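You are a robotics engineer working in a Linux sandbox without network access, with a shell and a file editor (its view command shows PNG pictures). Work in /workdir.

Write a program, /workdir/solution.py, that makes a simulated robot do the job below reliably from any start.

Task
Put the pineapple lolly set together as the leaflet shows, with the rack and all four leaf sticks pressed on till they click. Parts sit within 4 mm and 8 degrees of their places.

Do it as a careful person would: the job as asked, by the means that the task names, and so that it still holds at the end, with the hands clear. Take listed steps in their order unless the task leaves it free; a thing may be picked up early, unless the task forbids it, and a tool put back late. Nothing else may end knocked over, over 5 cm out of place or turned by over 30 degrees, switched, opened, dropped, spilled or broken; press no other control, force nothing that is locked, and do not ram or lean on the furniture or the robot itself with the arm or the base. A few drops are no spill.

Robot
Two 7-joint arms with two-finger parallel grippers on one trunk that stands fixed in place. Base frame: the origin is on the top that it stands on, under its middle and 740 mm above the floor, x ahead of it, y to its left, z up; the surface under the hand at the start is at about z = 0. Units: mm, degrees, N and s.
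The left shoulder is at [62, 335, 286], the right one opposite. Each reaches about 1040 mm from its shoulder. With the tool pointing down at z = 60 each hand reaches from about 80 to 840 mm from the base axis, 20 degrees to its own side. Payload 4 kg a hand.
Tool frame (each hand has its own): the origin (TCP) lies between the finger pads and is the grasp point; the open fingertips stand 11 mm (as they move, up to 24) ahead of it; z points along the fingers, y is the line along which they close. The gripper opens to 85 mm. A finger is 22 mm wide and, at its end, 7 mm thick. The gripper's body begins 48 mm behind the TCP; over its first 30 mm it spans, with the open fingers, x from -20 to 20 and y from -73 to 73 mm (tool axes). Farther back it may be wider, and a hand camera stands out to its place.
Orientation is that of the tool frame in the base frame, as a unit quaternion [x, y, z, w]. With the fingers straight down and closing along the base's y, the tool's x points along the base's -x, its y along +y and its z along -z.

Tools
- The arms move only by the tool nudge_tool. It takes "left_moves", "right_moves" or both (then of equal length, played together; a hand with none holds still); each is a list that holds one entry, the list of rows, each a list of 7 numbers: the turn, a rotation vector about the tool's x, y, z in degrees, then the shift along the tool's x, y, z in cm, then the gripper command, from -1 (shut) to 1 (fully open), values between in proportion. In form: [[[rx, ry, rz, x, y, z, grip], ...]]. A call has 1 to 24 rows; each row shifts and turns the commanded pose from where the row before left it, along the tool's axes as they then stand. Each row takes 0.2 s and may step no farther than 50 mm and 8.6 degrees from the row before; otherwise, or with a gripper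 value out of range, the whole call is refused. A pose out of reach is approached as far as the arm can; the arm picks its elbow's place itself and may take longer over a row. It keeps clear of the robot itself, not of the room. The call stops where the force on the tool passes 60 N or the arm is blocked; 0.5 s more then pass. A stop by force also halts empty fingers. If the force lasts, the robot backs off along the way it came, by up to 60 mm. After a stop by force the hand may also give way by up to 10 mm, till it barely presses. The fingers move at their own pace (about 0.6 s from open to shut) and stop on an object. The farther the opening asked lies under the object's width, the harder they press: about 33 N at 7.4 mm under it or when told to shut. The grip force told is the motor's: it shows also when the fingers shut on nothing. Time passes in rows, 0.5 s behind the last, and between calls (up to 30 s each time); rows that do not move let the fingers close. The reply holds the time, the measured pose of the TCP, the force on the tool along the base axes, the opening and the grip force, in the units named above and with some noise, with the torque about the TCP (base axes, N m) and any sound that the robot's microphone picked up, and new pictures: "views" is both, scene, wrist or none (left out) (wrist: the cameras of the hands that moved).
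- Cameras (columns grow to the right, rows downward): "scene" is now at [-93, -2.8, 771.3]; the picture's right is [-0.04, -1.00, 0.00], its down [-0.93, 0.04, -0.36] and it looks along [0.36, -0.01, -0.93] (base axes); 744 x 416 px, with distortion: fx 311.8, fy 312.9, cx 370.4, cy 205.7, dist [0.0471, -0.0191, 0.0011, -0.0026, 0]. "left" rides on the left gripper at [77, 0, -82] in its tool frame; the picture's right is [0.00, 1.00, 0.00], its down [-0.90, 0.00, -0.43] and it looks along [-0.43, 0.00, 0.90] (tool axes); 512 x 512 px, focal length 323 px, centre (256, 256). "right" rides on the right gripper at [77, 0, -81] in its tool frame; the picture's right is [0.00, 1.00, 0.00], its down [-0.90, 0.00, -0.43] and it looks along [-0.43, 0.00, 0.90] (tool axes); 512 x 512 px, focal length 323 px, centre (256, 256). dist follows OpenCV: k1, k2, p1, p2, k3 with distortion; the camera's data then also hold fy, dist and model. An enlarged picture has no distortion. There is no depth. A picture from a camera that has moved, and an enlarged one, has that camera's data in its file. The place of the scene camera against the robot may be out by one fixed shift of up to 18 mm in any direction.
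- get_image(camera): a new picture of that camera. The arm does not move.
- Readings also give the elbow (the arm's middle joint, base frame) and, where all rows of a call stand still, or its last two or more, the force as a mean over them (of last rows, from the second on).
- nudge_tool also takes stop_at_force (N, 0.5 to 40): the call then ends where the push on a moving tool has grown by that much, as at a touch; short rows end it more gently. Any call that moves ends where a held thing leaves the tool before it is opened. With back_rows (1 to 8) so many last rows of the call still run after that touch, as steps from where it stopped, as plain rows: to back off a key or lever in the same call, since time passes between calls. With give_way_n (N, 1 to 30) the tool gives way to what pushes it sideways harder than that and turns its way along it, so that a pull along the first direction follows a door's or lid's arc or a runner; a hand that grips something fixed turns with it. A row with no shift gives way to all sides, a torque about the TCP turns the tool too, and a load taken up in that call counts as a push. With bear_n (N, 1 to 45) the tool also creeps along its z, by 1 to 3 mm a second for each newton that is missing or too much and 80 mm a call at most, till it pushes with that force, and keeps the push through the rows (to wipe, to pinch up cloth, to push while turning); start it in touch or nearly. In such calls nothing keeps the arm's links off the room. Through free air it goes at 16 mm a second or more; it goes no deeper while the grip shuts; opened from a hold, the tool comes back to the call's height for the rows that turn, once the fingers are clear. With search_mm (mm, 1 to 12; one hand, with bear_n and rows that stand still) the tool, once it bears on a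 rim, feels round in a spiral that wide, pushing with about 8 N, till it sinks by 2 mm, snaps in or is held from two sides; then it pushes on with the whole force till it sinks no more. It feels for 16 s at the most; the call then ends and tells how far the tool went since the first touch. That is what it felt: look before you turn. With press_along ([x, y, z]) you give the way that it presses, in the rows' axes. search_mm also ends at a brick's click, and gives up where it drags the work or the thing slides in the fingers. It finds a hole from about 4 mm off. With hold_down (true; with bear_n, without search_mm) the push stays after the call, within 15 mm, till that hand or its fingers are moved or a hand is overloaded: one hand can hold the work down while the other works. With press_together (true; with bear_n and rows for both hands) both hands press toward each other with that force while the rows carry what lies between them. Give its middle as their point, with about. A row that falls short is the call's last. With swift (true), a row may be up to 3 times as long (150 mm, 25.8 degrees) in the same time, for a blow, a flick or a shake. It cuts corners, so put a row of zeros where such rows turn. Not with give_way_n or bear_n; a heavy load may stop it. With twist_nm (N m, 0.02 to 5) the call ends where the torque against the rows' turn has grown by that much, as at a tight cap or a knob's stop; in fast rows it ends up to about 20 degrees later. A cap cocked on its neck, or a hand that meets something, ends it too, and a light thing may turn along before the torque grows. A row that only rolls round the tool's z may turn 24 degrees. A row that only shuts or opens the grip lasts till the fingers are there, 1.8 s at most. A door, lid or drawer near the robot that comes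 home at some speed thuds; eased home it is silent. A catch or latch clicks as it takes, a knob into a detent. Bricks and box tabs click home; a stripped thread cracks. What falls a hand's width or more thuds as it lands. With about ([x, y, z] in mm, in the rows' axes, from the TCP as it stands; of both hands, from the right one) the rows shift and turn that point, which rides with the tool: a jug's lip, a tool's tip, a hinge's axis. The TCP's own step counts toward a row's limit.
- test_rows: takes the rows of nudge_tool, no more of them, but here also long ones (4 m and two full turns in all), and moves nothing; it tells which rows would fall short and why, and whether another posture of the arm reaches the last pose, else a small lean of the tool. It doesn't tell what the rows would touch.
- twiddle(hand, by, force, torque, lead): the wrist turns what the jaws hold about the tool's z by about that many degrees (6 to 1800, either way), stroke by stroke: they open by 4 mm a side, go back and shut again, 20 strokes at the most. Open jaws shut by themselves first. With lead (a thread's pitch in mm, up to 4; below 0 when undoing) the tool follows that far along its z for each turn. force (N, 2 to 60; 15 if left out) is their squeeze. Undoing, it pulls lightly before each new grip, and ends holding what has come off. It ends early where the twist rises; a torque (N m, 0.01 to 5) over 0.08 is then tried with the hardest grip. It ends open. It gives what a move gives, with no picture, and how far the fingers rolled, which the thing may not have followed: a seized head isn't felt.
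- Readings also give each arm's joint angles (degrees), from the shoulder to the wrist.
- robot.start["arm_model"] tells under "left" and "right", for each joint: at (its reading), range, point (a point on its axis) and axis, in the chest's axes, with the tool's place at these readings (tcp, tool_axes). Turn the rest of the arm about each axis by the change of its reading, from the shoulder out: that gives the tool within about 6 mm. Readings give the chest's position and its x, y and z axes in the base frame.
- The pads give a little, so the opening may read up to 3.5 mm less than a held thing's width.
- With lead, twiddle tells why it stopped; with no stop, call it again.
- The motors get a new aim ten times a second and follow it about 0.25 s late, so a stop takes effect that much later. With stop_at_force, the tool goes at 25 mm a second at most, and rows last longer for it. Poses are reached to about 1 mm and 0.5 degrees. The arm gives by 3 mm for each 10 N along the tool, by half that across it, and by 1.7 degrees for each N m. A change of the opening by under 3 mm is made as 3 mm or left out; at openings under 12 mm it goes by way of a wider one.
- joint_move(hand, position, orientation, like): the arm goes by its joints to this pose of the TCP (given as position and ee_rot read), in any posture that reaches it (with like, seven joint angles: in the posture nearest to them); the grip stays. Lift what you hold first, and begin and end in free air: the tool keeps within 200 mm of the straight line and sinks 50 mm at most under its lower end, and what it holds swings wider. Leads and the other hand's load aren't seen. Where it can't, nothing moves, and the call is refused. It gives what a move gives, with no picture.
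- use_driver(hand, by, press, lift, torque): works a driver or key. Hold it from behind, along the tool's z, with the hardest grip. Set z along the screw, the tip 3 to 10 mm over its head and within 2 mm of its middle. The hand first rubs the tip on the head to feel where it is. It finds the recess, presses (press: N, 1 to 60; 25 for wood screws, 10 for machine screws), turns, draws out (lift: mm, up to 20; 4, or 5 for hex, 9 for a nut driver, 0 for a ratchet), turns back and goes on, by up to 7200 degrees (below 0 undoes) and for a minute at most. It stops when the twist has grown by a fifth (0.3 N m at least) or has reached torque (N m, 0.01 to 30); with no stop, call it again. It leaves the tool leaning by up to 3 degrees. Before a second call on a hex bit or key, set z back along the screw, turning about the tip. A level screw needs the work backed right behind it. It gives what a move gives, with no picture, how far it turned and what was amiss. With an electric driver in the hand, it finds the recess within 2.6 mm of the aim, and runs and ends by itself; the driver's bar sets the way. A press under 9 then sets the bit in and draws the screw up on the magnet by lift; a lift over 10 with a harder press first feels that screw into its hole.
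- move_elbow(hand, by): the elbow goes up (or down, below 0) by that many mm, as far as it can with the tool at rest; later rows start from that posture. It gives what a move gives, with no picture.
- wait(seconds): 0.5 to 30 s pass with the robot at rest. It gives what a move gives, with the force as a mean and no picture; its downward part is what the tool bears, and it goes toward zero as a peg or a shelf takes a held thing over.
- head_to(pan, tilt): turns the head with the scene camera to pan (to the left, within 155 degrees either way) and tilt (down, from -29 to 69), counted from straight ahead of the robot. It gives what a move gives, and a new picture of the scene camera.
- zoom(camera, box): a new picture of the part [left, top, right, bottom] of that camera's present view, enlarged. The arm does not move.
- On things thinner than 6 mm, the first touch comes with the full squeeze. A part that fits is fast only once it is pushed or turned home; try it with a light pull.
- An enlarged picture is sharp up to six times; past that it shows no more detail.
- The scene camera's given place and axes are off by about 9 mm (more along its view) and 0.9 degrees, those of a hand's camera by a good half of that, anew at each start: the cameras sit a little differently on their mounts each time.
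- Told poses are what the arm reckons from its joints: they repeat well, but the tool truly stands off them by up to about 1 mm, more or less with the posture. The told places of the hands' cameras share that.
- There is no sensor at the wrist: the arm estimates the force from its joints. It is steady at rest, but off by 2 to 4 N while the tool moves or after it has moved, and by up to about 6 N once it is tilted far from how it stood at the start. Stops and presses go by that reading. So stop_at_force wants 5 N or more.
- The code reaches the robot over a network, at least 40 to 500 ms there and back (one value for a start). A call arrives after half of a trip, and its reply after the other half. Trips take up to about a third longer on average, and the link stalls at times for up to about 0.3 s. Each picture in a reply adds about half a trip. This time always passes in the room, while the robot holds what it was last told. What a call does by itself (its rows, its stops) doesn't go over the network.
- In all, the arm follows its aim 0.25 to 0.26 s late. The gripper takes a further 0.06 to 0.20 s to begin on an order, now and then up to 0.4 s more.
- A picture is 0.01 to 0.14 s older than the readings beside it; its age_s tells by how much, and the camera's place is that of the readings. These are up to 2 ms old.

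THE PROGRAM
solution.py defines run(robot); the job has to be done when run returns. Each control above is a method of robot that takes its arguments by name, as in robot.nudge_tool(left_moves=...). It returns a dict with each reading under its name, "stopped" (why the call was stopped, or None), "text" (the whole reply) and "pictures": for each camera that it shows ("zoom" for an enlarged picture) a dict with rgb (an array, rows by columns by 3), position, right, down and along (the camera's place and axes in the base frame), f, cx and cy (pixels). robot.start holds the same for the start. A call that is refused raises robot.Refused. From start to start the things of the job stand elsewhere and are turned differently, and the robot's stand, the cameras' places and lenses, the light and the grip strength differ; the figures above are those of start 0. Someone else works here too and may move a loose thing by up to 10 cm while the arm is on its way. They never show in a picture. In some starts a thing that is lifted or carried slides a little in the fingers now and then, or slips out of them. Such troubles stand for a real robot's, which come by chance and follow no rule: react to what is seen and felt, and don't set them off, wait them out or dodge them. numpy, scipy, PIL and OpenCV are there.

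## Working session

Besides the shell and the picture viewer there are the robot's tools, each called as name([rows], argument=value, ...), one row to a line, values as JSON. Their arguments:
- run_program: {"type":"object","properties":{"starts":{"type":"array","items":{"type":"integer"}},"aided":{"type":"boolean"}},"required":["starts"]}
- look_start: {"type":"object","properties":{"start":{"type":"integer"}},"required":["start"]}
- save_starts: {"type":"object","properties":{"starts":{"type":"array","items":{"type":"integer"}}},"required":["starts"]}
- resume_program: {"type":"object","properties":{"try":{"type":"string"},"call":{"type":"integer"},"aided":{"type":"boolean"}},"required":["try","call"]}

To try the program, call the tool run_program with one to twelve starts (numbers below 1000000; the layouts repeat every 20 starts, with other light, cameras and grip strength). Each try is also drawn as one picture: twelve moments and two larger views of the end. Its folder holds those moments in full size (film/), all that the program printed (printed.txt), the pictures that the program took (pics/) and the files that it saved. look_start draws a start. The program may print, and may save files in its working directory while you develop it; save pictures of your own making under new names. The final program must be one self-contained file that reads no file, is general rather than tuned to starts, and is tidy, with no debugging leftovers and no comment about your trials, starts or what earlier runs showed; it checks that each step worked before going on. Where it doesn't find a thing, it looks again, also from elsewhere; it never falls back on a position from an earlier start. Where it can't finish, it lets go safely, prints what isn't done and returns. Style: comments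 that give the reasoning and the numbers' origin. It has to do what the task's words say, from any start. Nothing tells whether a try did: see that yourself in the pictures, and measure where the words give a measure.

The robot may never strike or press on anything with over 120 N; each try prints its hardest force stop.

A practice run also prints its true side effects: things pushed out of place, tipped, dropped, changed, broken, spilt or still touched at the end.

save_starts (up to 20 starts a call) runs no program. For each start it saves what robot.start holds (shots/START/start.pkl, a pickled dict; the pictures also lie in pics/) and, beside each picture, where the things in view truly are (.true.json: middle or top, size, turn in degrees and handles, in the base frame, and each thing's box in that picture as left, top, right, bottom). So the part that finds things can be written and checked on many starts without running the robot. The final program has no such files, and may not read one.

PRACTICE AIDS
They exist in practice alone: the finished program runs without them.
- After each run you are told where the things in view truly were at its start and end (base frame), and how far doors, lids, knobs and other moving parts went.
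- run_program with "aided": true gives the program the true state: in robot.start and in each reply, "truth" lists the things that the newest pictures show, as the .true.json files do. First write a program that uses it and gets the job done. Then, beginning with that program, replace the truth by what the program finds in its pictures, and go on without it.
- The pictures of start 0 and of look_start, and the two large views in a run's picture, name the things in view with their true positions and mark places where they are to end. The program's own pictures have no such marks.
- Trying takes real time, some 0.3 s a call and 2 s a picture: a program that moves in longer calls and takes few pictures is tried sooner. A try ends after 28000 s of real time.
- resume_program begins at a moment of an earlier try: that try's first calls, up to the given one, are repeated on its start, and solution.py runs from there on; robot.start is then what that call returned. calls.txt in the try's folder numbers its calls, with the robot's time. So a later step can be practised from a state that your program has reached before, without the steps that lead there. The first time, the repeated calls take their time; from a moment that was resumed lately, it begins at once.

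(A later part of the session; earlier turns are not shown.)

```bash
cd /workdir && ls && cat src/a_head.py src/b_vision.py
```

```text
build.py
kin.py
meas.py
meas2.py
meas3.py
mont.py
pics
plib.py
probe_lib.py
runs
shots
solution.py
src
start0
t_vis.py
tmp
"""Put the pineapple lolly set together: rack onto the stand, four moulds into the rack, a leaf stick onto each.

The head camera finds the parts roughly. A wrist camera then measures each part by fitting its known outline to the
edges in a picture: where it stands, how it sits in the fingers, and where its seat is. Held part and seat are
measured with the same camera, so that most of that camera's error cancels. Presses go by force and are confirmed by
the click. Units are mm, degrees and N; a pose is a 4 x 4 matrix in the base frame unless it says otherwise.
"""
import cv2
import numpy as np
from scipy.ndimage import gaussian_filter1d
from scipy.optimize import least_squares
from scipy.spatial.transform import Rotation

# The set, as measured in close wrist pictures. A part's origin lies on its axis: in the top face of the stand's foot,
# in the top face of the rack's disc, in the mould's rim, and level with the upper edge of the stick's cap.
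STAND_RADIUS, FOOT_TOP, SHOULDER_TOP, PEG_TOP = 76.0, 8.5, 44.0, 70.0
PEG_HALF, PEG_TOP_HALF, PEG_CHAMFER = 5.0, 3.2, 2.0
RACK_RADIUS, RACK_THICK, HUB_RADIUS, HUB_HEIGHT = 75.0, 5.0, 13.0, 19.0
HOLE_OFFSET, HOLE_RADIUS = 46.0, 22.0  # the four holes lie on the diagonals of the hub's square
RIM_RADIUS, BORE_RADIUS, MOULD_LENGTH = 21.0, 18.0, 72.0
MOULD_PROFILE = np.array([[0, 21.0], [-20, 20.7], [-35, 20.0], [-48, 18.6], [-58, 16.8], [-66, 14.8], [-72, 13.0]])
CAP_RADIUS, CAP_THICK, CAP_DOME = 23.0, 2.5, 2.5
CROWN_RADIUS, CROWN_HEIGHT, STEM_RADIUS, STEM_LENGTH = 15.0, 41.0, 4.0, 58.0
HOLDER_RADIUS, HOLDER_TOP, TRAY_FLOOR, TRAY_RIM = 11.0, 58.0, 4.0, 12.0

# Height of each origin while the part waits on its tray, and once it is in its place.
WAITING = {'stand': FOOT_TOP, 'rack': TRAY_FLOOR + RACK_THICK, 'mould': TRAY_FLOOR + MOULD_LENGTH, 'stick': 66.0}
SEATED = {'rack': SHOULDER_TOP + RACK_THICK, 'mould': FOOT_TOP + MOULD_LENGTH, 'stick': FOOT_TOP + MOULD_LENGTH + CAP_THICK}
# How far each part reaches above and below its origin, and what the jaws read when they have it (hub, rim, crown).
ABOVE = {'rack': HUB_HEIGHT, 'mould': 0.0, 'stick': CROWN_HEIGHT}
BELOW = {'rack': RACK_THICK, 'mould': MOULD_LENGTH, 'stick': STEM_LENGTH}
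GRIP_WIDTH = {'rack': 26.0, 'mould': 41.0, 'stick': 24.5}

LEAFLET_HALF, LEAFLET_DEPTH, LEAFLET_TOP = 210.0, 190.0, 265.0  # it leans away from the robot, against the wall
# The tallest thing, a seated crown, ends at 124. A shelf at about 740 hangs over the wrist, which rides 310 above
# the TCP and is 45 thick, so the hands travel between these two.
TALLEST, TRAVEL_HEIGHT, PARK_HEIGHT = 125.0, 200.0, 260.0
WRIST_TO_TCP = 310.0

X, Y, Z = np.eye(3)


class Trouble(Exception):
    """A step did not work; the job takes stock and tries it again."""


# ---------------------------------------------------------------- geometry

def turn(axis, degrees):
    return Rotation.from_rotvec(np.asarray(axis) * degrees, degrees=True).as_matrix()


def turn_of(matrix):
    return Rotation.from_matrix(matrix).as_rotvec(degrees=True)


def frame(origin=(0, 0, 0), axes=np.eye(3)):
    pose = np.eye(4)
    pose[:3, :3], pose[:3, 3] = axes, origin
    return pose


def upright(place, height, yaw=0.0):
    return frame([place[0], place[1], height], turn(Z, yaw))


def shifted(pose, by):
    return frame(pose[:3, 3] + by, pose[:3, :3])


def stepped(pose, step):
    """The pose after a shift and a turn (six numbers) along its own axes."""
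    return pose @ frame(step[:3], turn(np.asarray(step[3:]), 1.0))


def carry(pose, points):
    return np.asarray(points) @ pose[:3, :3].T + pose[:3, 3]


def inverse(pose):
    return np.linalg.inv(pose)


def unit(vectors):
    return vectors / np.maximum(np.linalg.norm(vectors, axis=-1, keepdims=True), 1e-9)


def wrapped(degrees, period=360.0):
    return (degrees + period / 2) % period - period / 2


def bearing(vector):
    return np.degrees(np.arctan2(vector[1], vector[0]))


def yaw_of(pose):
    """Taken from the y axis, which stays level when the tool leans."""
    return wrapped(bearing(pose[:2, 1]) - 90)


def tilt_of(pose):
    return np.degrees(np.arccos(np.clip(pose[2, 2], -1, 1)))


def apart(a, b):
    """Distance and angle between two poses."""
    return np.linalg.norm(a[:3, 3] - b[:3, 3]), np.linalg.norm(turn_of(a[:3, :3].T @ b[:3, :3]))


def spokes(count):
    angles = np.linspace(0, 2 * np.pi, count, endpoint=False)
    return np.column_stack([np.cos(angles), np.sin(angles), np.zeros(count)])


def pointing_down(yaw=0.0, lean=0.0):
    """Tool axes with the camera on the side opposite `yaw`; a lean moves the wrist toward `yaw`."""
    return turn(Z, yaw) @ turn(Y, lean) @ np.diag([-1.0, 1.0, -1.0])


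HOLES = HOLE_OFFSET * spokes(8)[1::2]


# ---------------------------------------------------------------- seeing

class Picture:
    """A picture without distortion. `mount` (six numbers) corrects the camera's told pose."""

    def __init__(self, data, mount=np.zeros(6)):
        axes = Rotation.from_matrix(np.column_stack([data['right'], data['down'], data['along']])).as_matrix()
        self.told = frame(data['position'], axes)
        self.pose = stepped(self.told, mount)
        self.f = data['f']
        self.centre = np.array([data['cx'], data['cy']]) - 0.5  # array indices count from the first pixel's middle
        rgb = data['rgb'].astype(np.float32)
        red, green, blue = cv2.split(rgb)
        self.size = np.array(red.shape[::-1])
        # How much of each part's own colour a pixel has. As a share of its brightness that is about 0.6 on the parts,
        # in sun or shade, and under 0.25 (yellow, in warm light) or 0.1 on the table and the trays.
        self.level = {'stand': rgb.mean(2), 'rack': np.minimum(green, blue) - red,
                      'mould': np.minimum(red, green) - blue, 'stick': green - np.maximum(red, blue)}
        self.mask = {kind: (self.level[kind] > share * (rgb.max(2) + 8)).astype(np.float32)
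                     for kind, share in (('rack', 0.3), ('mould', 0.4), ('stick', 0.24))}

    @property
    def eye(self):
        return self.pose[:3, 3]

    def project(self, points, camera=None):
        local = carry(inverse(self.pose if camera is None else camera), points)
        return self.centre + self.f * local[..., :2] / np.maximum(local[..., 2:], 1.0)

    def pixel_size(self, points):
        return np.maximum((points - self.eye) @ self.pose[:3, 2], 1.0) / self.f

    def shows(self, pixels, margin=0):
        return ((pixels >= margin) & (pixels <= self.size - 1 - margin)).all(-1)

    def at_height(self, pixel, height):
        ray = self.pose[:3, :3] @ np.append((np.asarray(pixel) - self.centre) / self.f, 1.0)
        return self.eye + ray * (height - self.eye[2]) / ray[2]

    def plan_view(self, image, low, high, height, step):
        """The image laid onto a level plane: rows run along x and columns along y, from `low` to `high`."""
        xs, ys = np.meshgrid(np.arange(low[0], high[0], step), np.arange(low[1], high[1], step), indexing='ij')
        return sample(image, self.project(np.dstack([xs, ys, np.full_like(xs, height)])))


def sample(image, pixels):
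    """Values at a two-dimensional array of pixels; NaN outside the picture."""
    return cv2.remap(image, pixels.astype(np.float32), None, cv2.INTER_LINEAR, borderValue=np.nan)


def ring(radius, height, count, centre=(0, 0, 0), hole=False):
    """Points on a circle, their tangents, and the normals of the wall below them."""
    out = spokes(count)
    return radius * out + centre + height * Z, np.cross(Z, out), -out if hole else out


def disc_outline(eye, radius, thick, count, **where):
    """The silhouette of a disc or of a hole in one: the edges with just one of their two faces toward the eye."""
    pieces = []
    for height, face in ((0.0, Z), (-thick, -Z)):
        points, tangents, wall = ring(radius, height, count, **where)
        edge = ((eye - points) @ face > 0) != (((eye - points) * wall).sum(1) > 0)
        pieces.append((points[edge], tangents[edge], (wall + face)[edge]))
    return pieces


def flank_outline(eye, heights, radii):
    """The silhouette of a turned body's side: where its surface normal is square to the line of sight."""
    slopes = np.gradient(radii, heights)
    cosine = (radii + slopes * (eye[2] - heights)) / max(np.hypot(*eye[:2]), 1e-6)
    seen, pieces = abs(cosine) < 1, []
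    for side in (-1, 1):
        angles = np.arctan2(eye[1], eye[0]) + side * np.arccos(cosine[seen])
        normals = np.column_stack([np.cos(angles), np.sin(angles), -slopes[seen]])
        points = np.column_stack([normals[:, :2] * radii[seen, None], heights[seen]])
        pieces.append((points, unit(np.cross(normals, eye - points)), normals))
    return pieces


def outline(kind, eye, whole):
    """Points, tangents and outward directions of the edges seen from `eye`, all in the part's frame.

    `whole` adds the part's lower end, which a holder or the rack hides when it stands in one.
    """
    if kind == 'stand':
        pieces = [ring(STAND_RADIUS, 0.0, 160)]
    elif kind == 'rack':
        pieces = disc_outline(eye, RACK_RADIUS, RACK_THICK, 160)
        for hole in HOLES:
            pieces += disc_outline(eye, HOLE_RADIUS, RACK_THICK, 48, centre=hole, hole=True)
    elif kind == 'mould':
        pieces = disc_outline(eye, RIM_RADIUS, 0.0, 90)[:1]
        if eye[2] > 15:
            pieces.append(ring(BORE_RADIUS, 0.0, 90, hole=True))
        if whole:
            heights = np.linspace(-4, -70, 23)
            pieces += flank_outline(eye, heights, np.interp(-heights, -MOULD_PROFILE[:, 0], MOULD_PROFILE[:, 1]))
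            points, tangents, wall = ring(MOULD_PROFILE[-1, 1], -MOULD_LENGTH, 36)
            edge = (eye[2] < -MOULD_LENGTH) != (((eye - points) * (wall - 0.3 * Z)).sum(1) > 0)
            pieces.append((points[edge], tangents[edge], (wall - Z)[edge]))
    else:
        pieces = disc_outline(eye, CAP_RADIUS, CAP_THICK, 120)
        if whole:
            heights = np.linspace(-12, 3 - STEM_LENGTH, 20)
            for points, tangents, normals in flank_outline(eye, heights, np.full(20, STEM_RADIUS)):
                share = np.clip(-points[:, 2] / np.maximum(eye[2] - points[:, 2], 1e-6), 0, 1)[:, None]
                past_cap = np.linalg.norm((points + share * (eye - points))[:, :2], axis=1) > CAP_RADIUS + 1
                pieces.append((points[past_cap], tangents[past_cap], normals[past_cap]))
    return [np.vstack(column) for column in zip(*pieces)]


def find_edges(picture, kind, pose, reach, whole):
    """For each outline point, the nearest steep fall of the part's colour within `reach` mm across the outline.

    Returns the points that have one (part's frame), those pixels, the directions across, and the count in view.
    """
    local, tangents, outward = outline(kind, carry(inverse(pose), picture.eye), whole)
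    in_view = picture.shows(picture.project(carry(pose, local)), 3)
    local, tangents, outward = local[in_view], tangents[in_view], outward[in_view]
    if len(local) < 10:
        return local[:0], np.zeros((0, 2)), np.zeros((0, 2)), len(local)
    points = carry(pose, local)
    pixels = picture.project(points)
    across = unit(picture.project(carry(pose, local + 0.1 * tangents)) - pixels)[:, ::-1] * [1, -1]
    across *= np.sign(((picture.project(carry(pose, local + 0.1 * outward)) - pixels) * across).sum(1))[:, None]
    span = max(reach / np.median(picture.pixel_size(points)), 2.0)
    offsets = np.arange(-span - 3, span + 3.1, 0.5)
    profile = sample(picture.level[kind], pixels[:, None] + offsets[None, :, None] * across[:, None])
    fall = np.nan_to_num(-2 * gaussian_filter1d(profile, 1.8, axis=1, order=1, mode='nearest'))
    peaks = np.zeros_like(fall)
    peaks[:, 1:-1] = fall[:, 1:-1] * (fall[:, 1:-1] >= fall[:, 2:]) * (fall[:, 1:-1] > fall[:, :-2])
    peaks *= np.clip(1 - 0.6 * (offsets / span) ** 2, 0, 1) * (abs(offsets) <= span)
    rows, best = np.arange(len(local)), peaks.argmax(1).clip(1, len(offsets) - 2)
    before, peak, after = fall[rows, best - 1], fall[rows, best], fall[rows, best + 1]
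    found = offsets[best] + 0.25 * (before - after) / np.minimum(before - 2 * peak + after, -1e-6)
    good = (peaks[rows, best] > 0) & (peak > 2.5)  # grey levels a pixel; grain alone stays under that
    if kind != 'stand':
        good &= sample(picture.mask[kind], (pixels + (found - 2)[:, None] * across)[None])[0] > 0.5
    return local[good], (pixels + found[:, None] * across)[good], across[good], len(local)


def misfit(picture, pose, edges, camera=None):
    """How far the outline lies from the edges found, in pixels."""
    local, pixels, across = edges[:3]
    return ((picture.project(carry(pose, local), camera) - pixels) * across).sum(1)


def fit(pictures, kind, guess, slack, reaches=(5, 3, 1.5, 1), whole=False):
    """The pose near `guess` whose outline matches the pictures, and the share of the outline that they bear out.

    `slack` tells how far the guess may be out, along and about the part's own axes. Edges far from the outline get no
    weight, so fingers and other parts may hide some of it.
    """
    step, support = np.zeros(6), 0.0
    for reach in reaches:
        pose = stepped(guess, step)
        edges = [find_edges(picture, kind, pose, reach, whole) for picture in pictures]
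        if sum(len(each[0]) for each in edges) < 15:
            return pose, 0.0
        scale = np.concatenate([p.pixel_size(carry(pose, e[0])) for p, e in zip(pictures, edges)])

        def errors(trial):
            return scale * np.concatenate([misfit(p, stepped(guess, trial), e) for p, e in zip(pictures, edges)])

        error = errors(step)
        slopes = np.column_stack([(errors(step + 0.01 * axis) - error) / 0.01 for axis in np.eye(6)])
        stiffness = np.diag((0.5 / np.asarray(slack, float)) ** 2)
        change = np.zeros(6)
        for cut in reach * np.array([1.5, 1.0, 0.7, 0.6, 0.6]):
            weights = np.clip(1 - ((error + slopes @ change) / cut) ** 2, 0, 1) ** 2
            weighted = slopes.T * weights
            change = -np.linalg.solve(weighted @ slopes + stiffness, weighted @ error + stiffness @ step)
        step = step + change
        support = (abs(errors(step)) < np.maximum(0.4, 0.7 * scale)).sum() / sum(each[3] for each in edges)
    return stepped(guess, step), support


STANDING = (10, 10, 2, 0.01, 0.01, 0.01)  # the slack of a round part that stands upright at a known height
RACK_FLAT = (10, 10, 2, 0.01, 0.01, 10)


def round_places(picture, kind, near, reach, height, step=1.5):
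    """Places within `reach` of `near` where a part's circle shows at that height, the clearest first."""
    radius = {'stand': STAND_RADIUS, 'rack': RACK_RADIUS, 'mould': (RIM_RADIUS + BORE_RADIUS) / 2, 'stick': CAP_RADIUS}[kind]
    border = int((radius + 8) / step) + 1
    low = np.asarray(near[:2]) - reach - border * step
    view = lambda image: picture.plan_view(image, low, 2 * np.asarray(near[:2]) - low, height, step)
    level, mask = view(picture.level[kind]), view(picture.mask.get(kind, picture.level[kind]))
    count = len(level) - 2 * border

    def around(image, offset):
        row, column = border + np.round(offset[:2] / step).astype(int)
        return image[row:row + count, column:column + count]

    votes = np.zeros((count, count), np.float32)
    for out in spokes(32):
        if kind == 'stand':  # white against the grey table
            votes += around(level, (radius - 4) * out) > 1.15 * around(level, (radius + 4) * out)
        elif kind == 'mould':  # a rim that is brighter than the bore, and mostly than what lies outside
            rim = np.where(around(mask, radius * out) > 0.5, around(level, radius * out), np.nan)
            votes += 0.6 * (rim > 1.15 * around(level, (radius - 4) * out))
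            votes += 0.4 * (rim > 1.3 * around(level, (radius + 4) * out))
        else:
            votes += (around(mask, (radius - 3.5) * out) > 0.5) & (around(mask, (radius + 3.5) * out) < 0.5)
    votes = cv2.GaussianBlur(votes / 32, (0, 0), 1.5 / step)
    peaks = np.argwhere((votes > 0.35) & (votes == cv2.dilate(votes, np.ones((15, 15)))))
    return [low + (border + peak) * step for peak in sorted(peaks, key=lambda peak: -votes[tuple(peak)])[:6]]


def rack_yaw(picture, place, height):
    """The turn, within a quarter, that puts the most of the rack's colour between its holes and the least in them."""
    band = np.vstack([radius * spokes(180)[None] for radius in (36, 46, 56)])
    seen = np.nanmean(np.nan_to_num(sample(picture.mask['rack'], picture.project(carry(upright(place, height), band))), nan=0.4), 0)
    return np.degrees(np.angle((seen * np.exp(4j * np.radians(np.arange(0, 360, 2)))).sum())) / 4


def find_standing(picture, kind, near, reach, height):
    """The poses of the upright parts of one kind within `reach` of a place, the nearest first."""
    found = []
    for place in round_places(picture, kind, near, reach, height):
        if kind == 'rack':
            pose, support = fit([picture], kind, upright(place, height, rack_yaw(picture, place, height)), RACK_FLAT)
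        else:
            pose, support = fit([picture], kind, upright(place, height), STANDING)
        note('standing', kind, pose, support)
        if support > 0.4 and abs(pose[2, 3] - height) < 7:
            found.append(pose)
    return sorted(found, key=lambda pose: np.linalg.norm(pose[:2, 3] - near[:2]))


def peg_edges(eye):
    """The visible edges of the square peg, as pairs of ends, in a frame on the table under it."""
    corners = np.array([[1, 1, 0], [-1, 1, 0], [-1, -1, 0], [1, -1, 0.0]])
    top = PEG_TOP_HALF * corners + PEG_TOP * Z
    neck, root = (PEG_HALF * corners + height * Z for height in (PEG_TOP - PEG_CHAMFER, SHOULDER_TOP))
    facing = [(eye - root[i]) @ (corners[i] + corners[i - 1]) > 0 for i in range(4)]
    edges = [pair for i in range(4) for pair in ((top[i], top[i - 1]), (neck[i], neck[i - 1]))]
    edges += [(root[i], root[i - 1]) for i in range(4) if facing[i]]
    edges += [(root[i], neck[i]) for i in range(4) if facing[i] or facing[(i + 1) % 4]]
    return np.array(edges)


def peg_yaw(picture, place):
    """The peg's turn, within a quarter, and how far it beats any other turn.

    The peg is white on white, so its edges are faint and of either sign: the slope across each is averaged along it,
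    and capped so that one hard shadow cannot outvote the rest.
    """
    size = picture.pixel_size(np.append(place[:2], PEG_TOP))
    smooth = cv2.GaussianBlur(np.log(picture.level['stand'] + 5), (0, 0), 0.2 / size)
    slope_x, slope_y = (cv2.Sobel(smooth, cv2.CV_32F, *order) / (8 * size) for order in ((1, 0), (0, 1)))
    shifts = np.dstack(np.meshgrid(*[np.arange(-1.5, 1.6, 0.15) / size] * 2)).reshape(-1, 1, 2)
    yaws, scores = np.arange(0, 90, 1.0), []
    for yaw in yaws:
        pose = upright(place, 0.0, yaw)
        ends = picture.project(carry(pose, peg_edges(carry(inverse(pose), picture.eye))))
        run = ends[:, 1] - ends[:, 0]
        along = ends[:, :1] + np.linspace(0.08, 0.92, 12)[None, :, None] * run[:, None]
        dx, dy = (np.nan_to_num(sample(slope, along.reshape(1, -1, 2) + shifts)).reshape(len(shifts), -1, 12)
                  for slope in (slope_x, slope_y))
        across = dx * unit(run)[:, 1:] - dy * unit(run)[:, :1]
        strength = np.tanh(abs(np.median(across, axis=2)) / 0.08)
        scores.append((strength @ np.minimum(np.linalg.norm(run, axis=1) * size, 10)).max())
    scores = gaussian_filter1d(np.array(scores), 1.0, mode='wrap')
    off = wrapped(yaws - yaws[scores.argmax()], 90)
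    weights = np.clip(scores - 0.9 * scores.max(), 0, None) * (abs(off) < 8)
    return yaws[scores.argmax()] + weights @ off / weights.sum(), scores.max() / scores[abs(off) > 15].max()


def fit_mount(views, rack):
    """The wrist camera's mounting error that makes several views of the resting rack agree, and what is left over."""

    def errors(unknown):
        pose = stepped(rack, unknown[6:])
        return np.concatenate([misfit(picture, pose, edges, stepped(picture.told, unknown[:6]))
                               for picture, edges in views])

    # The mount is out by some 5 mm (more along the view) and half a degree; the rack lies level at a known height.
    slack = np.array([5, 5, 8, 0.5, 0.5, 0.5, 50, 50, 0.5, 0.1, 0.1, 10])
    result = least_squares(lambda unknown: np.append(errors(unknown) / 5, unknown / slack / 5), np.zeros(12),
                           loss='soft_l1', f_scale=0.2)
    return result.x[:6], stepped(rack, result.x[6:]), np.percentile(abs(errors(result.x)), 80)


def find_leaflet(picture):
    """The leaflet's frame: the middle of its foot, which is the one long edge between dark table and bright paper."""
    low, step, best = np.array([300.0, -500.0]), 3.0, (0.0, None)
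    view = np.nan_to_num(picture.plan_view(picture.level['stand'], low, (640, 560), 0.0, step))
    rise = np.clip(np.log(np.roll(view, -2, 0) + 5) - np.log(np.roll(view, 2, 0) + 5), -0.25, 0.25)[:-2]
    for yaw in range(-8, 9):
        line = np.zeros((31, int(2 * LEAFLET_HALF / step) + 1), np.float32)
        columns = np.arange(line.shape[1])
        line[np.round(15 - (columns - columns.mean()) * np.tan(np.radians(yaw))).astype(int), columns] = 1
        score = cv2.filter2D(rise, -1, line, borderType=cv2.BORDER_CONSTANT)[2:]
        peak = np.unravel_index(score.argmax(), score.shape)
        if score[peak] > best[0]:
            best = score[peak], upright(low + (np.array(peak) + [2, 0]) * step, 0.0, yaw)
    return best[1]


def colour_patches(picture, kind, leaflet, hidden=()):
    """Pixels of each patch of a part's colour on the table, without the leaflet's drawings and the `hidden` shapes."""
    sheet = [[x, y * (LEAFLET_HALF + 15), z] for x, z in ((2, 3), (LEAFLET_DEPTH, LEAFLET_TOP)) for y in (-1, 1)]
    mask = cv2.morphologyEx(picture.mask[kind].astype(np.uint8), cv2.MORPH_CLOSE, np.ones((3, 3)))
    for shape in [carry(leaflet, sheet), *hidden]:
        cv2.fillConvexPoly(mask, cv2.convexHull(picture.project(shape).clip(-9999, 9999).astype(np.int32)), 0)
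    mask = cv2.morphologyEx(mask, cv2.MORPH_OPEN, np.ones((3, 3)))
    count, labels, stats, middles = cv2.connectedComponentsWithStats(mask)
    patches = []
    for label in range(1, count):
        place = picture.at_height(middles[label], 30.0)
        area = stats[label, cv2.CC_STAT_AREA] * picture.pixel_size(place) ** 2
        # The smallest view of a part, a stick from the side, has about 1300 mm2. The table ends 650 to either side.
        if area > 400 and -50 < place[0] < 680 and abs(place[1]) < 680:
            patches.append(np.argwhere(labels == label)[:, ::-1].astype(float))
    return patches
```

```bash
cd /workdir && cat src/c_arm.py
```

```text
# ---------------------------------------------------------------- the arms

def fingertip(opening):
    """How far the tips stand ahead of the TCP: 11 when open and 24 when shut, on an arc."""
    return 24 - 13 * (opening / 85) ** 2.4


def hand_shape(opening):
    """Points throughout the fingers, their links, the gripper, the wrist and the camera (tool frame)."""
    half = opening / 2
    boxes = [(-11, 11, half, half + 8, 0, fingertip(opening)), (-11, 11, half, half + 14, -20, 0),
             (-18, 18, half, half + 30, -48, -22), (-20, 20, 0, max(half + 31, 63), -78, -48),
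             (-42, 42, 0, 42, -220, -80), (50, 95, 0, 47, -110, -72)]
    points = []
    for box in boxes:
        axes = [np.linspace(low, high, int(np.ceil((high - low) / 14)) + 1) for low, high in np.reshape(box, (3, 2))]
        points.append(np.stack(np.meshgrid(*axes), -1).reshape(-1, 3))
    points = np.vstack(points)
    return np.vstack([points, points * [1, -1, 1]])


class Chain:
    """One arm's kinematics. The two arms mirror each other, and read alike in mirrored postures."""

    def __init__(self, start, side):
        model, chest = start['arm_model'][side], frame(start['chest position'], np.array(start['chest axes']).T)
        self.sign = 1 if side == 'left' else -1
        self.at, self.limits = np.array(model['at']), np.array(model['range'])
        self.points, self.axes = carry(chest, model['point']), unit(np.array(model['axis']) @ chest[:3, :3].T)
        self.tool = chest @ frame(model['tcp'], Rotation.from_matrix(np.array(model['tool_axes']).T).as_matrix())
        self.shoulder = self.points[1]

    def forward(self, joints):
        """The tool's pose, and how it changes with each joint (turns weighed as over a lever of 200 mm)."""
        turns = Rotation.from_rotvec(self.axes * (joints - self.at)[:, None], degrees=True).as_matrix()
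        moved, points, axes = np.eye(4), [], []
        for matrix, point, axis in zip(turns, self.points, self.axes):
            points.append(carry(moved, point))
            axes.append(moved[:3, :3] @ axis)
            moved = moved @ frame(point - matrix @ point, matrix)
        pose, axes = moved @ self.tool, np.array(axes)
        return pose, np.radians(np.vstack([np.cross(axes, pose[:3, 3] - points).T, 200 * axes.T]))

    def heading(self, point):
        return bearing(np.asarray(point[:2]) - self.shoulder[:2])

    def solve(self, pose, swivel):
        """The joints for a pose with the elbow up and the third joint at `swivel` (below 0: elbow outward)."""
        heading = self.heading(pose[:3, 3] - WRIST_TO_TCP * pose[:3, 2])
        joints = np.array([-self.sign * heading, 25, swivel, 110, 0, 50, 180 - self.sign * (yaw_of(pose) - heading) % 360])
        free = [0, 1, 3, 4, 5, 6]
        for _ in range(25):
            reached, slopes = self.forward(joints)
            error = np.append(pose[:3, 3] - reached[:3, 3], 200 * np.radians(turn_of(pose[:3, :3] @ reached[:3, :3].T)))
            if np.linalg.norm(error) < 0.5:
                return wrapped(joints)
            slopes = slopes[:, free]
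            change = np.linalg.solve(slopes.T @ slopes + 0.01 * np.eye(6), slopes.T @ error)
            joints[free] += change * min(1, 20 / abs(change).max())
        return None

    def posture(self, pose):
        """Joints for the pose with room to spare, the elbow as upright as may be (a wall is near); or None.

        The last joint ends just where the camera faces the shoulder, and swinging the elbow out eases it.
        """
        # With the elbow at its ends the wrist is 243 and 735 from the shoulder.
        if not 252 < np.linalg.norm(pose[:3, 3] - WRIST_TO_TCP * pose[:3, 2] - self.shoulder) < 700:
            return None
        spare = np.array([10, 10, 10, 2.5, 15, 8, 14])
        for swivel in (-5, -15, -25, -35):
            joints = self.solve(pose, swivel)
            if joints is not None and joints[6] > -60 and joints[5] > 8 and (abs(joints - self.limits.mean(1)) < np.ptp(self.limits, axis=1) / 2 - spare).all():
                return joints
        return None

    def route(self, start, goal, depth=2):
        """Postures to pass through, so that the tool keeps near its straight line while the joints run evenly."""
        middle = (start + goal) / 2
        wanted = (self.forward(start)[0][:3, 3] + self.forward(goal)[0][:3, 3]) / 2
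        off = wanted - self.forward(middle)[0][:3, 3]
        if depth == 0 or (abs(off[2]) < 22 and np.linalg.norm(off) < 60):
            return [goal]
        for _ in range(4):
            reached, slopes = self.forward(middle)
            middle = middle + np.linalg.pinv(slopes[:5]) @ np.append(wanted - reached[:3, 3], [0, 0])
            middle = middle.clip(self.limits[:, 0] + 3, self.limits[:, 1] - 3)
        return self.route(start, middle, depth - 1) + self.route(middle, goal, depth - 1)


class Hand:
    """One arm with its gripper and camera."""

    def __init__(self, robot, side):
        self.robot, self.side = robot, side
        self.chain = Chain(robot.start, side)
        self.reply = robot.start
        self.aim = self.pose  # rows count from the commanded pose, which the measured one misses by half a millimetre
        self.opening = self.width
        self.mount = None
        self.parked = False

    @property
    def pose(self):
        return frame(self.reply[self.side + '_position'], Rotation.from_quat(self.reply[self.side + '_ee_rot']).as_matrix())

    @property
    def width(self):
        return self.reply[self.side + '_width']

    def look(self, at=None, span=None):
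        """A picture; enlarged to `span` mm around the point `at` if that is given."""
        mount = np.zeros(6) if self.mount is None else self.mount
        picture = Picture(self.robot.get_image(camera=self.side)['pictures'][self.side], mount)
        return picture if at is None else self.closer(picture, at, span)

    def closer(self, picture, at, span):
        half = int(np.clip(span / 2 / picture.pixel_size(at), 43, 250))  # 43: six times, past which nothing is gained
        left, top = (int(value) for value in np.clip(picture.project(at) - half, 0, picture.size - 2 * half))
        reply = self.robot.zoom(camera=self.side, box=[left, top, left + 2 * half, top + 2 * half])
        return Picture(reply['pictures']['zoom'], self.mount)

    def play(self, rows, **options):
        grip = float(np.clip(self.opening / 42.5 - 1, -1, 1))
        self.parked = False
        try:
            self.reply = self.robot.nudge_tool(**{self.side + '_moves': [[[*map(float, row), grip] for row in rows]]}, **options)
        except self.robot.Refused as refusal:
            raise Trouble(f'the {self.side} arm refused a move: {refusal}') from None
        note_reply(self)

    def advance(self, goal, step=30.0, force=None):
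        """Go straight toward a pose, by `step` mm a row. Returns why it stopped short (or None) and if it clicked."""
        clicked = False
        while True:
            start = self.aim
            way, spin = goal[:3, 3] - start[:3, 3], turn_of(start[:3, :3].T @ goal[:3, :3])
            count = max(1, int(np.ceil(max(np.linalg.norm(way) / step, np.linalg.norm(spin) / 8))))
            now = min(count, 24)
            rows = [[*spin / count, *(start[:3, :3] @ turn(spin, i / count)).T @ way / count / 10] for i in range(now)]
            self.play(rows, **({'stop_at_force': force} if force else {}))
            clicked |= any(line.startswith('heard') and ('snap' in line or 'click' in line)
                           for line in self.reply['text'].splitlines())
            self.aim = frame(start[:3, 3] + way * now / count, start[:3, :3] @ turn(spin, now / count))
            if self.reply['stopped']:
                self.aim = self.pose
            if self.reply['stopped'] or now == count:
                return self.reply['stopped'], clicked

    def move(self, goal, step=30.0, within=2.0):
        """Go to a pose through free air, and make sure of being there."""
        for attempt in range(4):
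            stopped, _ = self.advance(goal, step)
            if stopped:
                raise Trouble(f'the {self.side} arm was {stopped}')
            distance, angle = apart(self.pose, goal)
            if distance < within and angle < 1.5:
                return
            if attempt == 0 and distance > 1.5:  # the arm may still have been on its way
                self.play([np.zeros(6)])
                distance, angle = apart(self.pose, goal)
                if distance < within and angle < 1.5:
                    return
            self.aim = self.pose
        if distance > max(within, 2.0) or angle > 1.5:
            raise Trouble(f'the {self.side} arm fell short by {distance:.0f} mm')

    def rise(self, height=TRAVEL_HEIGHT, step=30.0):
        if self.pose[2, 3] < height - 3:
            self.move(shifted(self.aim, (height - self.aim[2, 3]) * Z), step, within=6)

    def swing(self, goal):
        """Go by the joints to a pose high above the table, which also puts the elbow where it was planned."""
        joints = self.chain.posture(goal)
        if joints is None:
            raise Trouble(f'the {self.side} arm has no posture for {goal[:3, 3].round()}')
        for like in self.chain.route(np.array(self.reply[self.side + '_joint angles']), joints):
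            pose = goal if like is joints else self.chain.forward(like)[0]
            self.parked = False
            try:
                self.reply = self.robot.joint_move(hand=self.side, position=pose[:3, 3].tolist(), like=like.tolist(),
                                                   orientation=Rotation.from_matrix(pose[:3, :3]).as_quat().tolist())
            except self.robot.Refused as refusal:
                raise Trouble(f'the {self.side} arm refused a move: {refusal}') from None
            note_reply(self)
            self.aim = self.pose if self.reply['stopped'] else pose
            if self.reply['stopped']:
                raise Trouble(f'the {self.side} arm was {self.reply["stopped"]}')

    def grip(self, opening):
        self.opening = opening
        self.play([np.zeros(6)])
```

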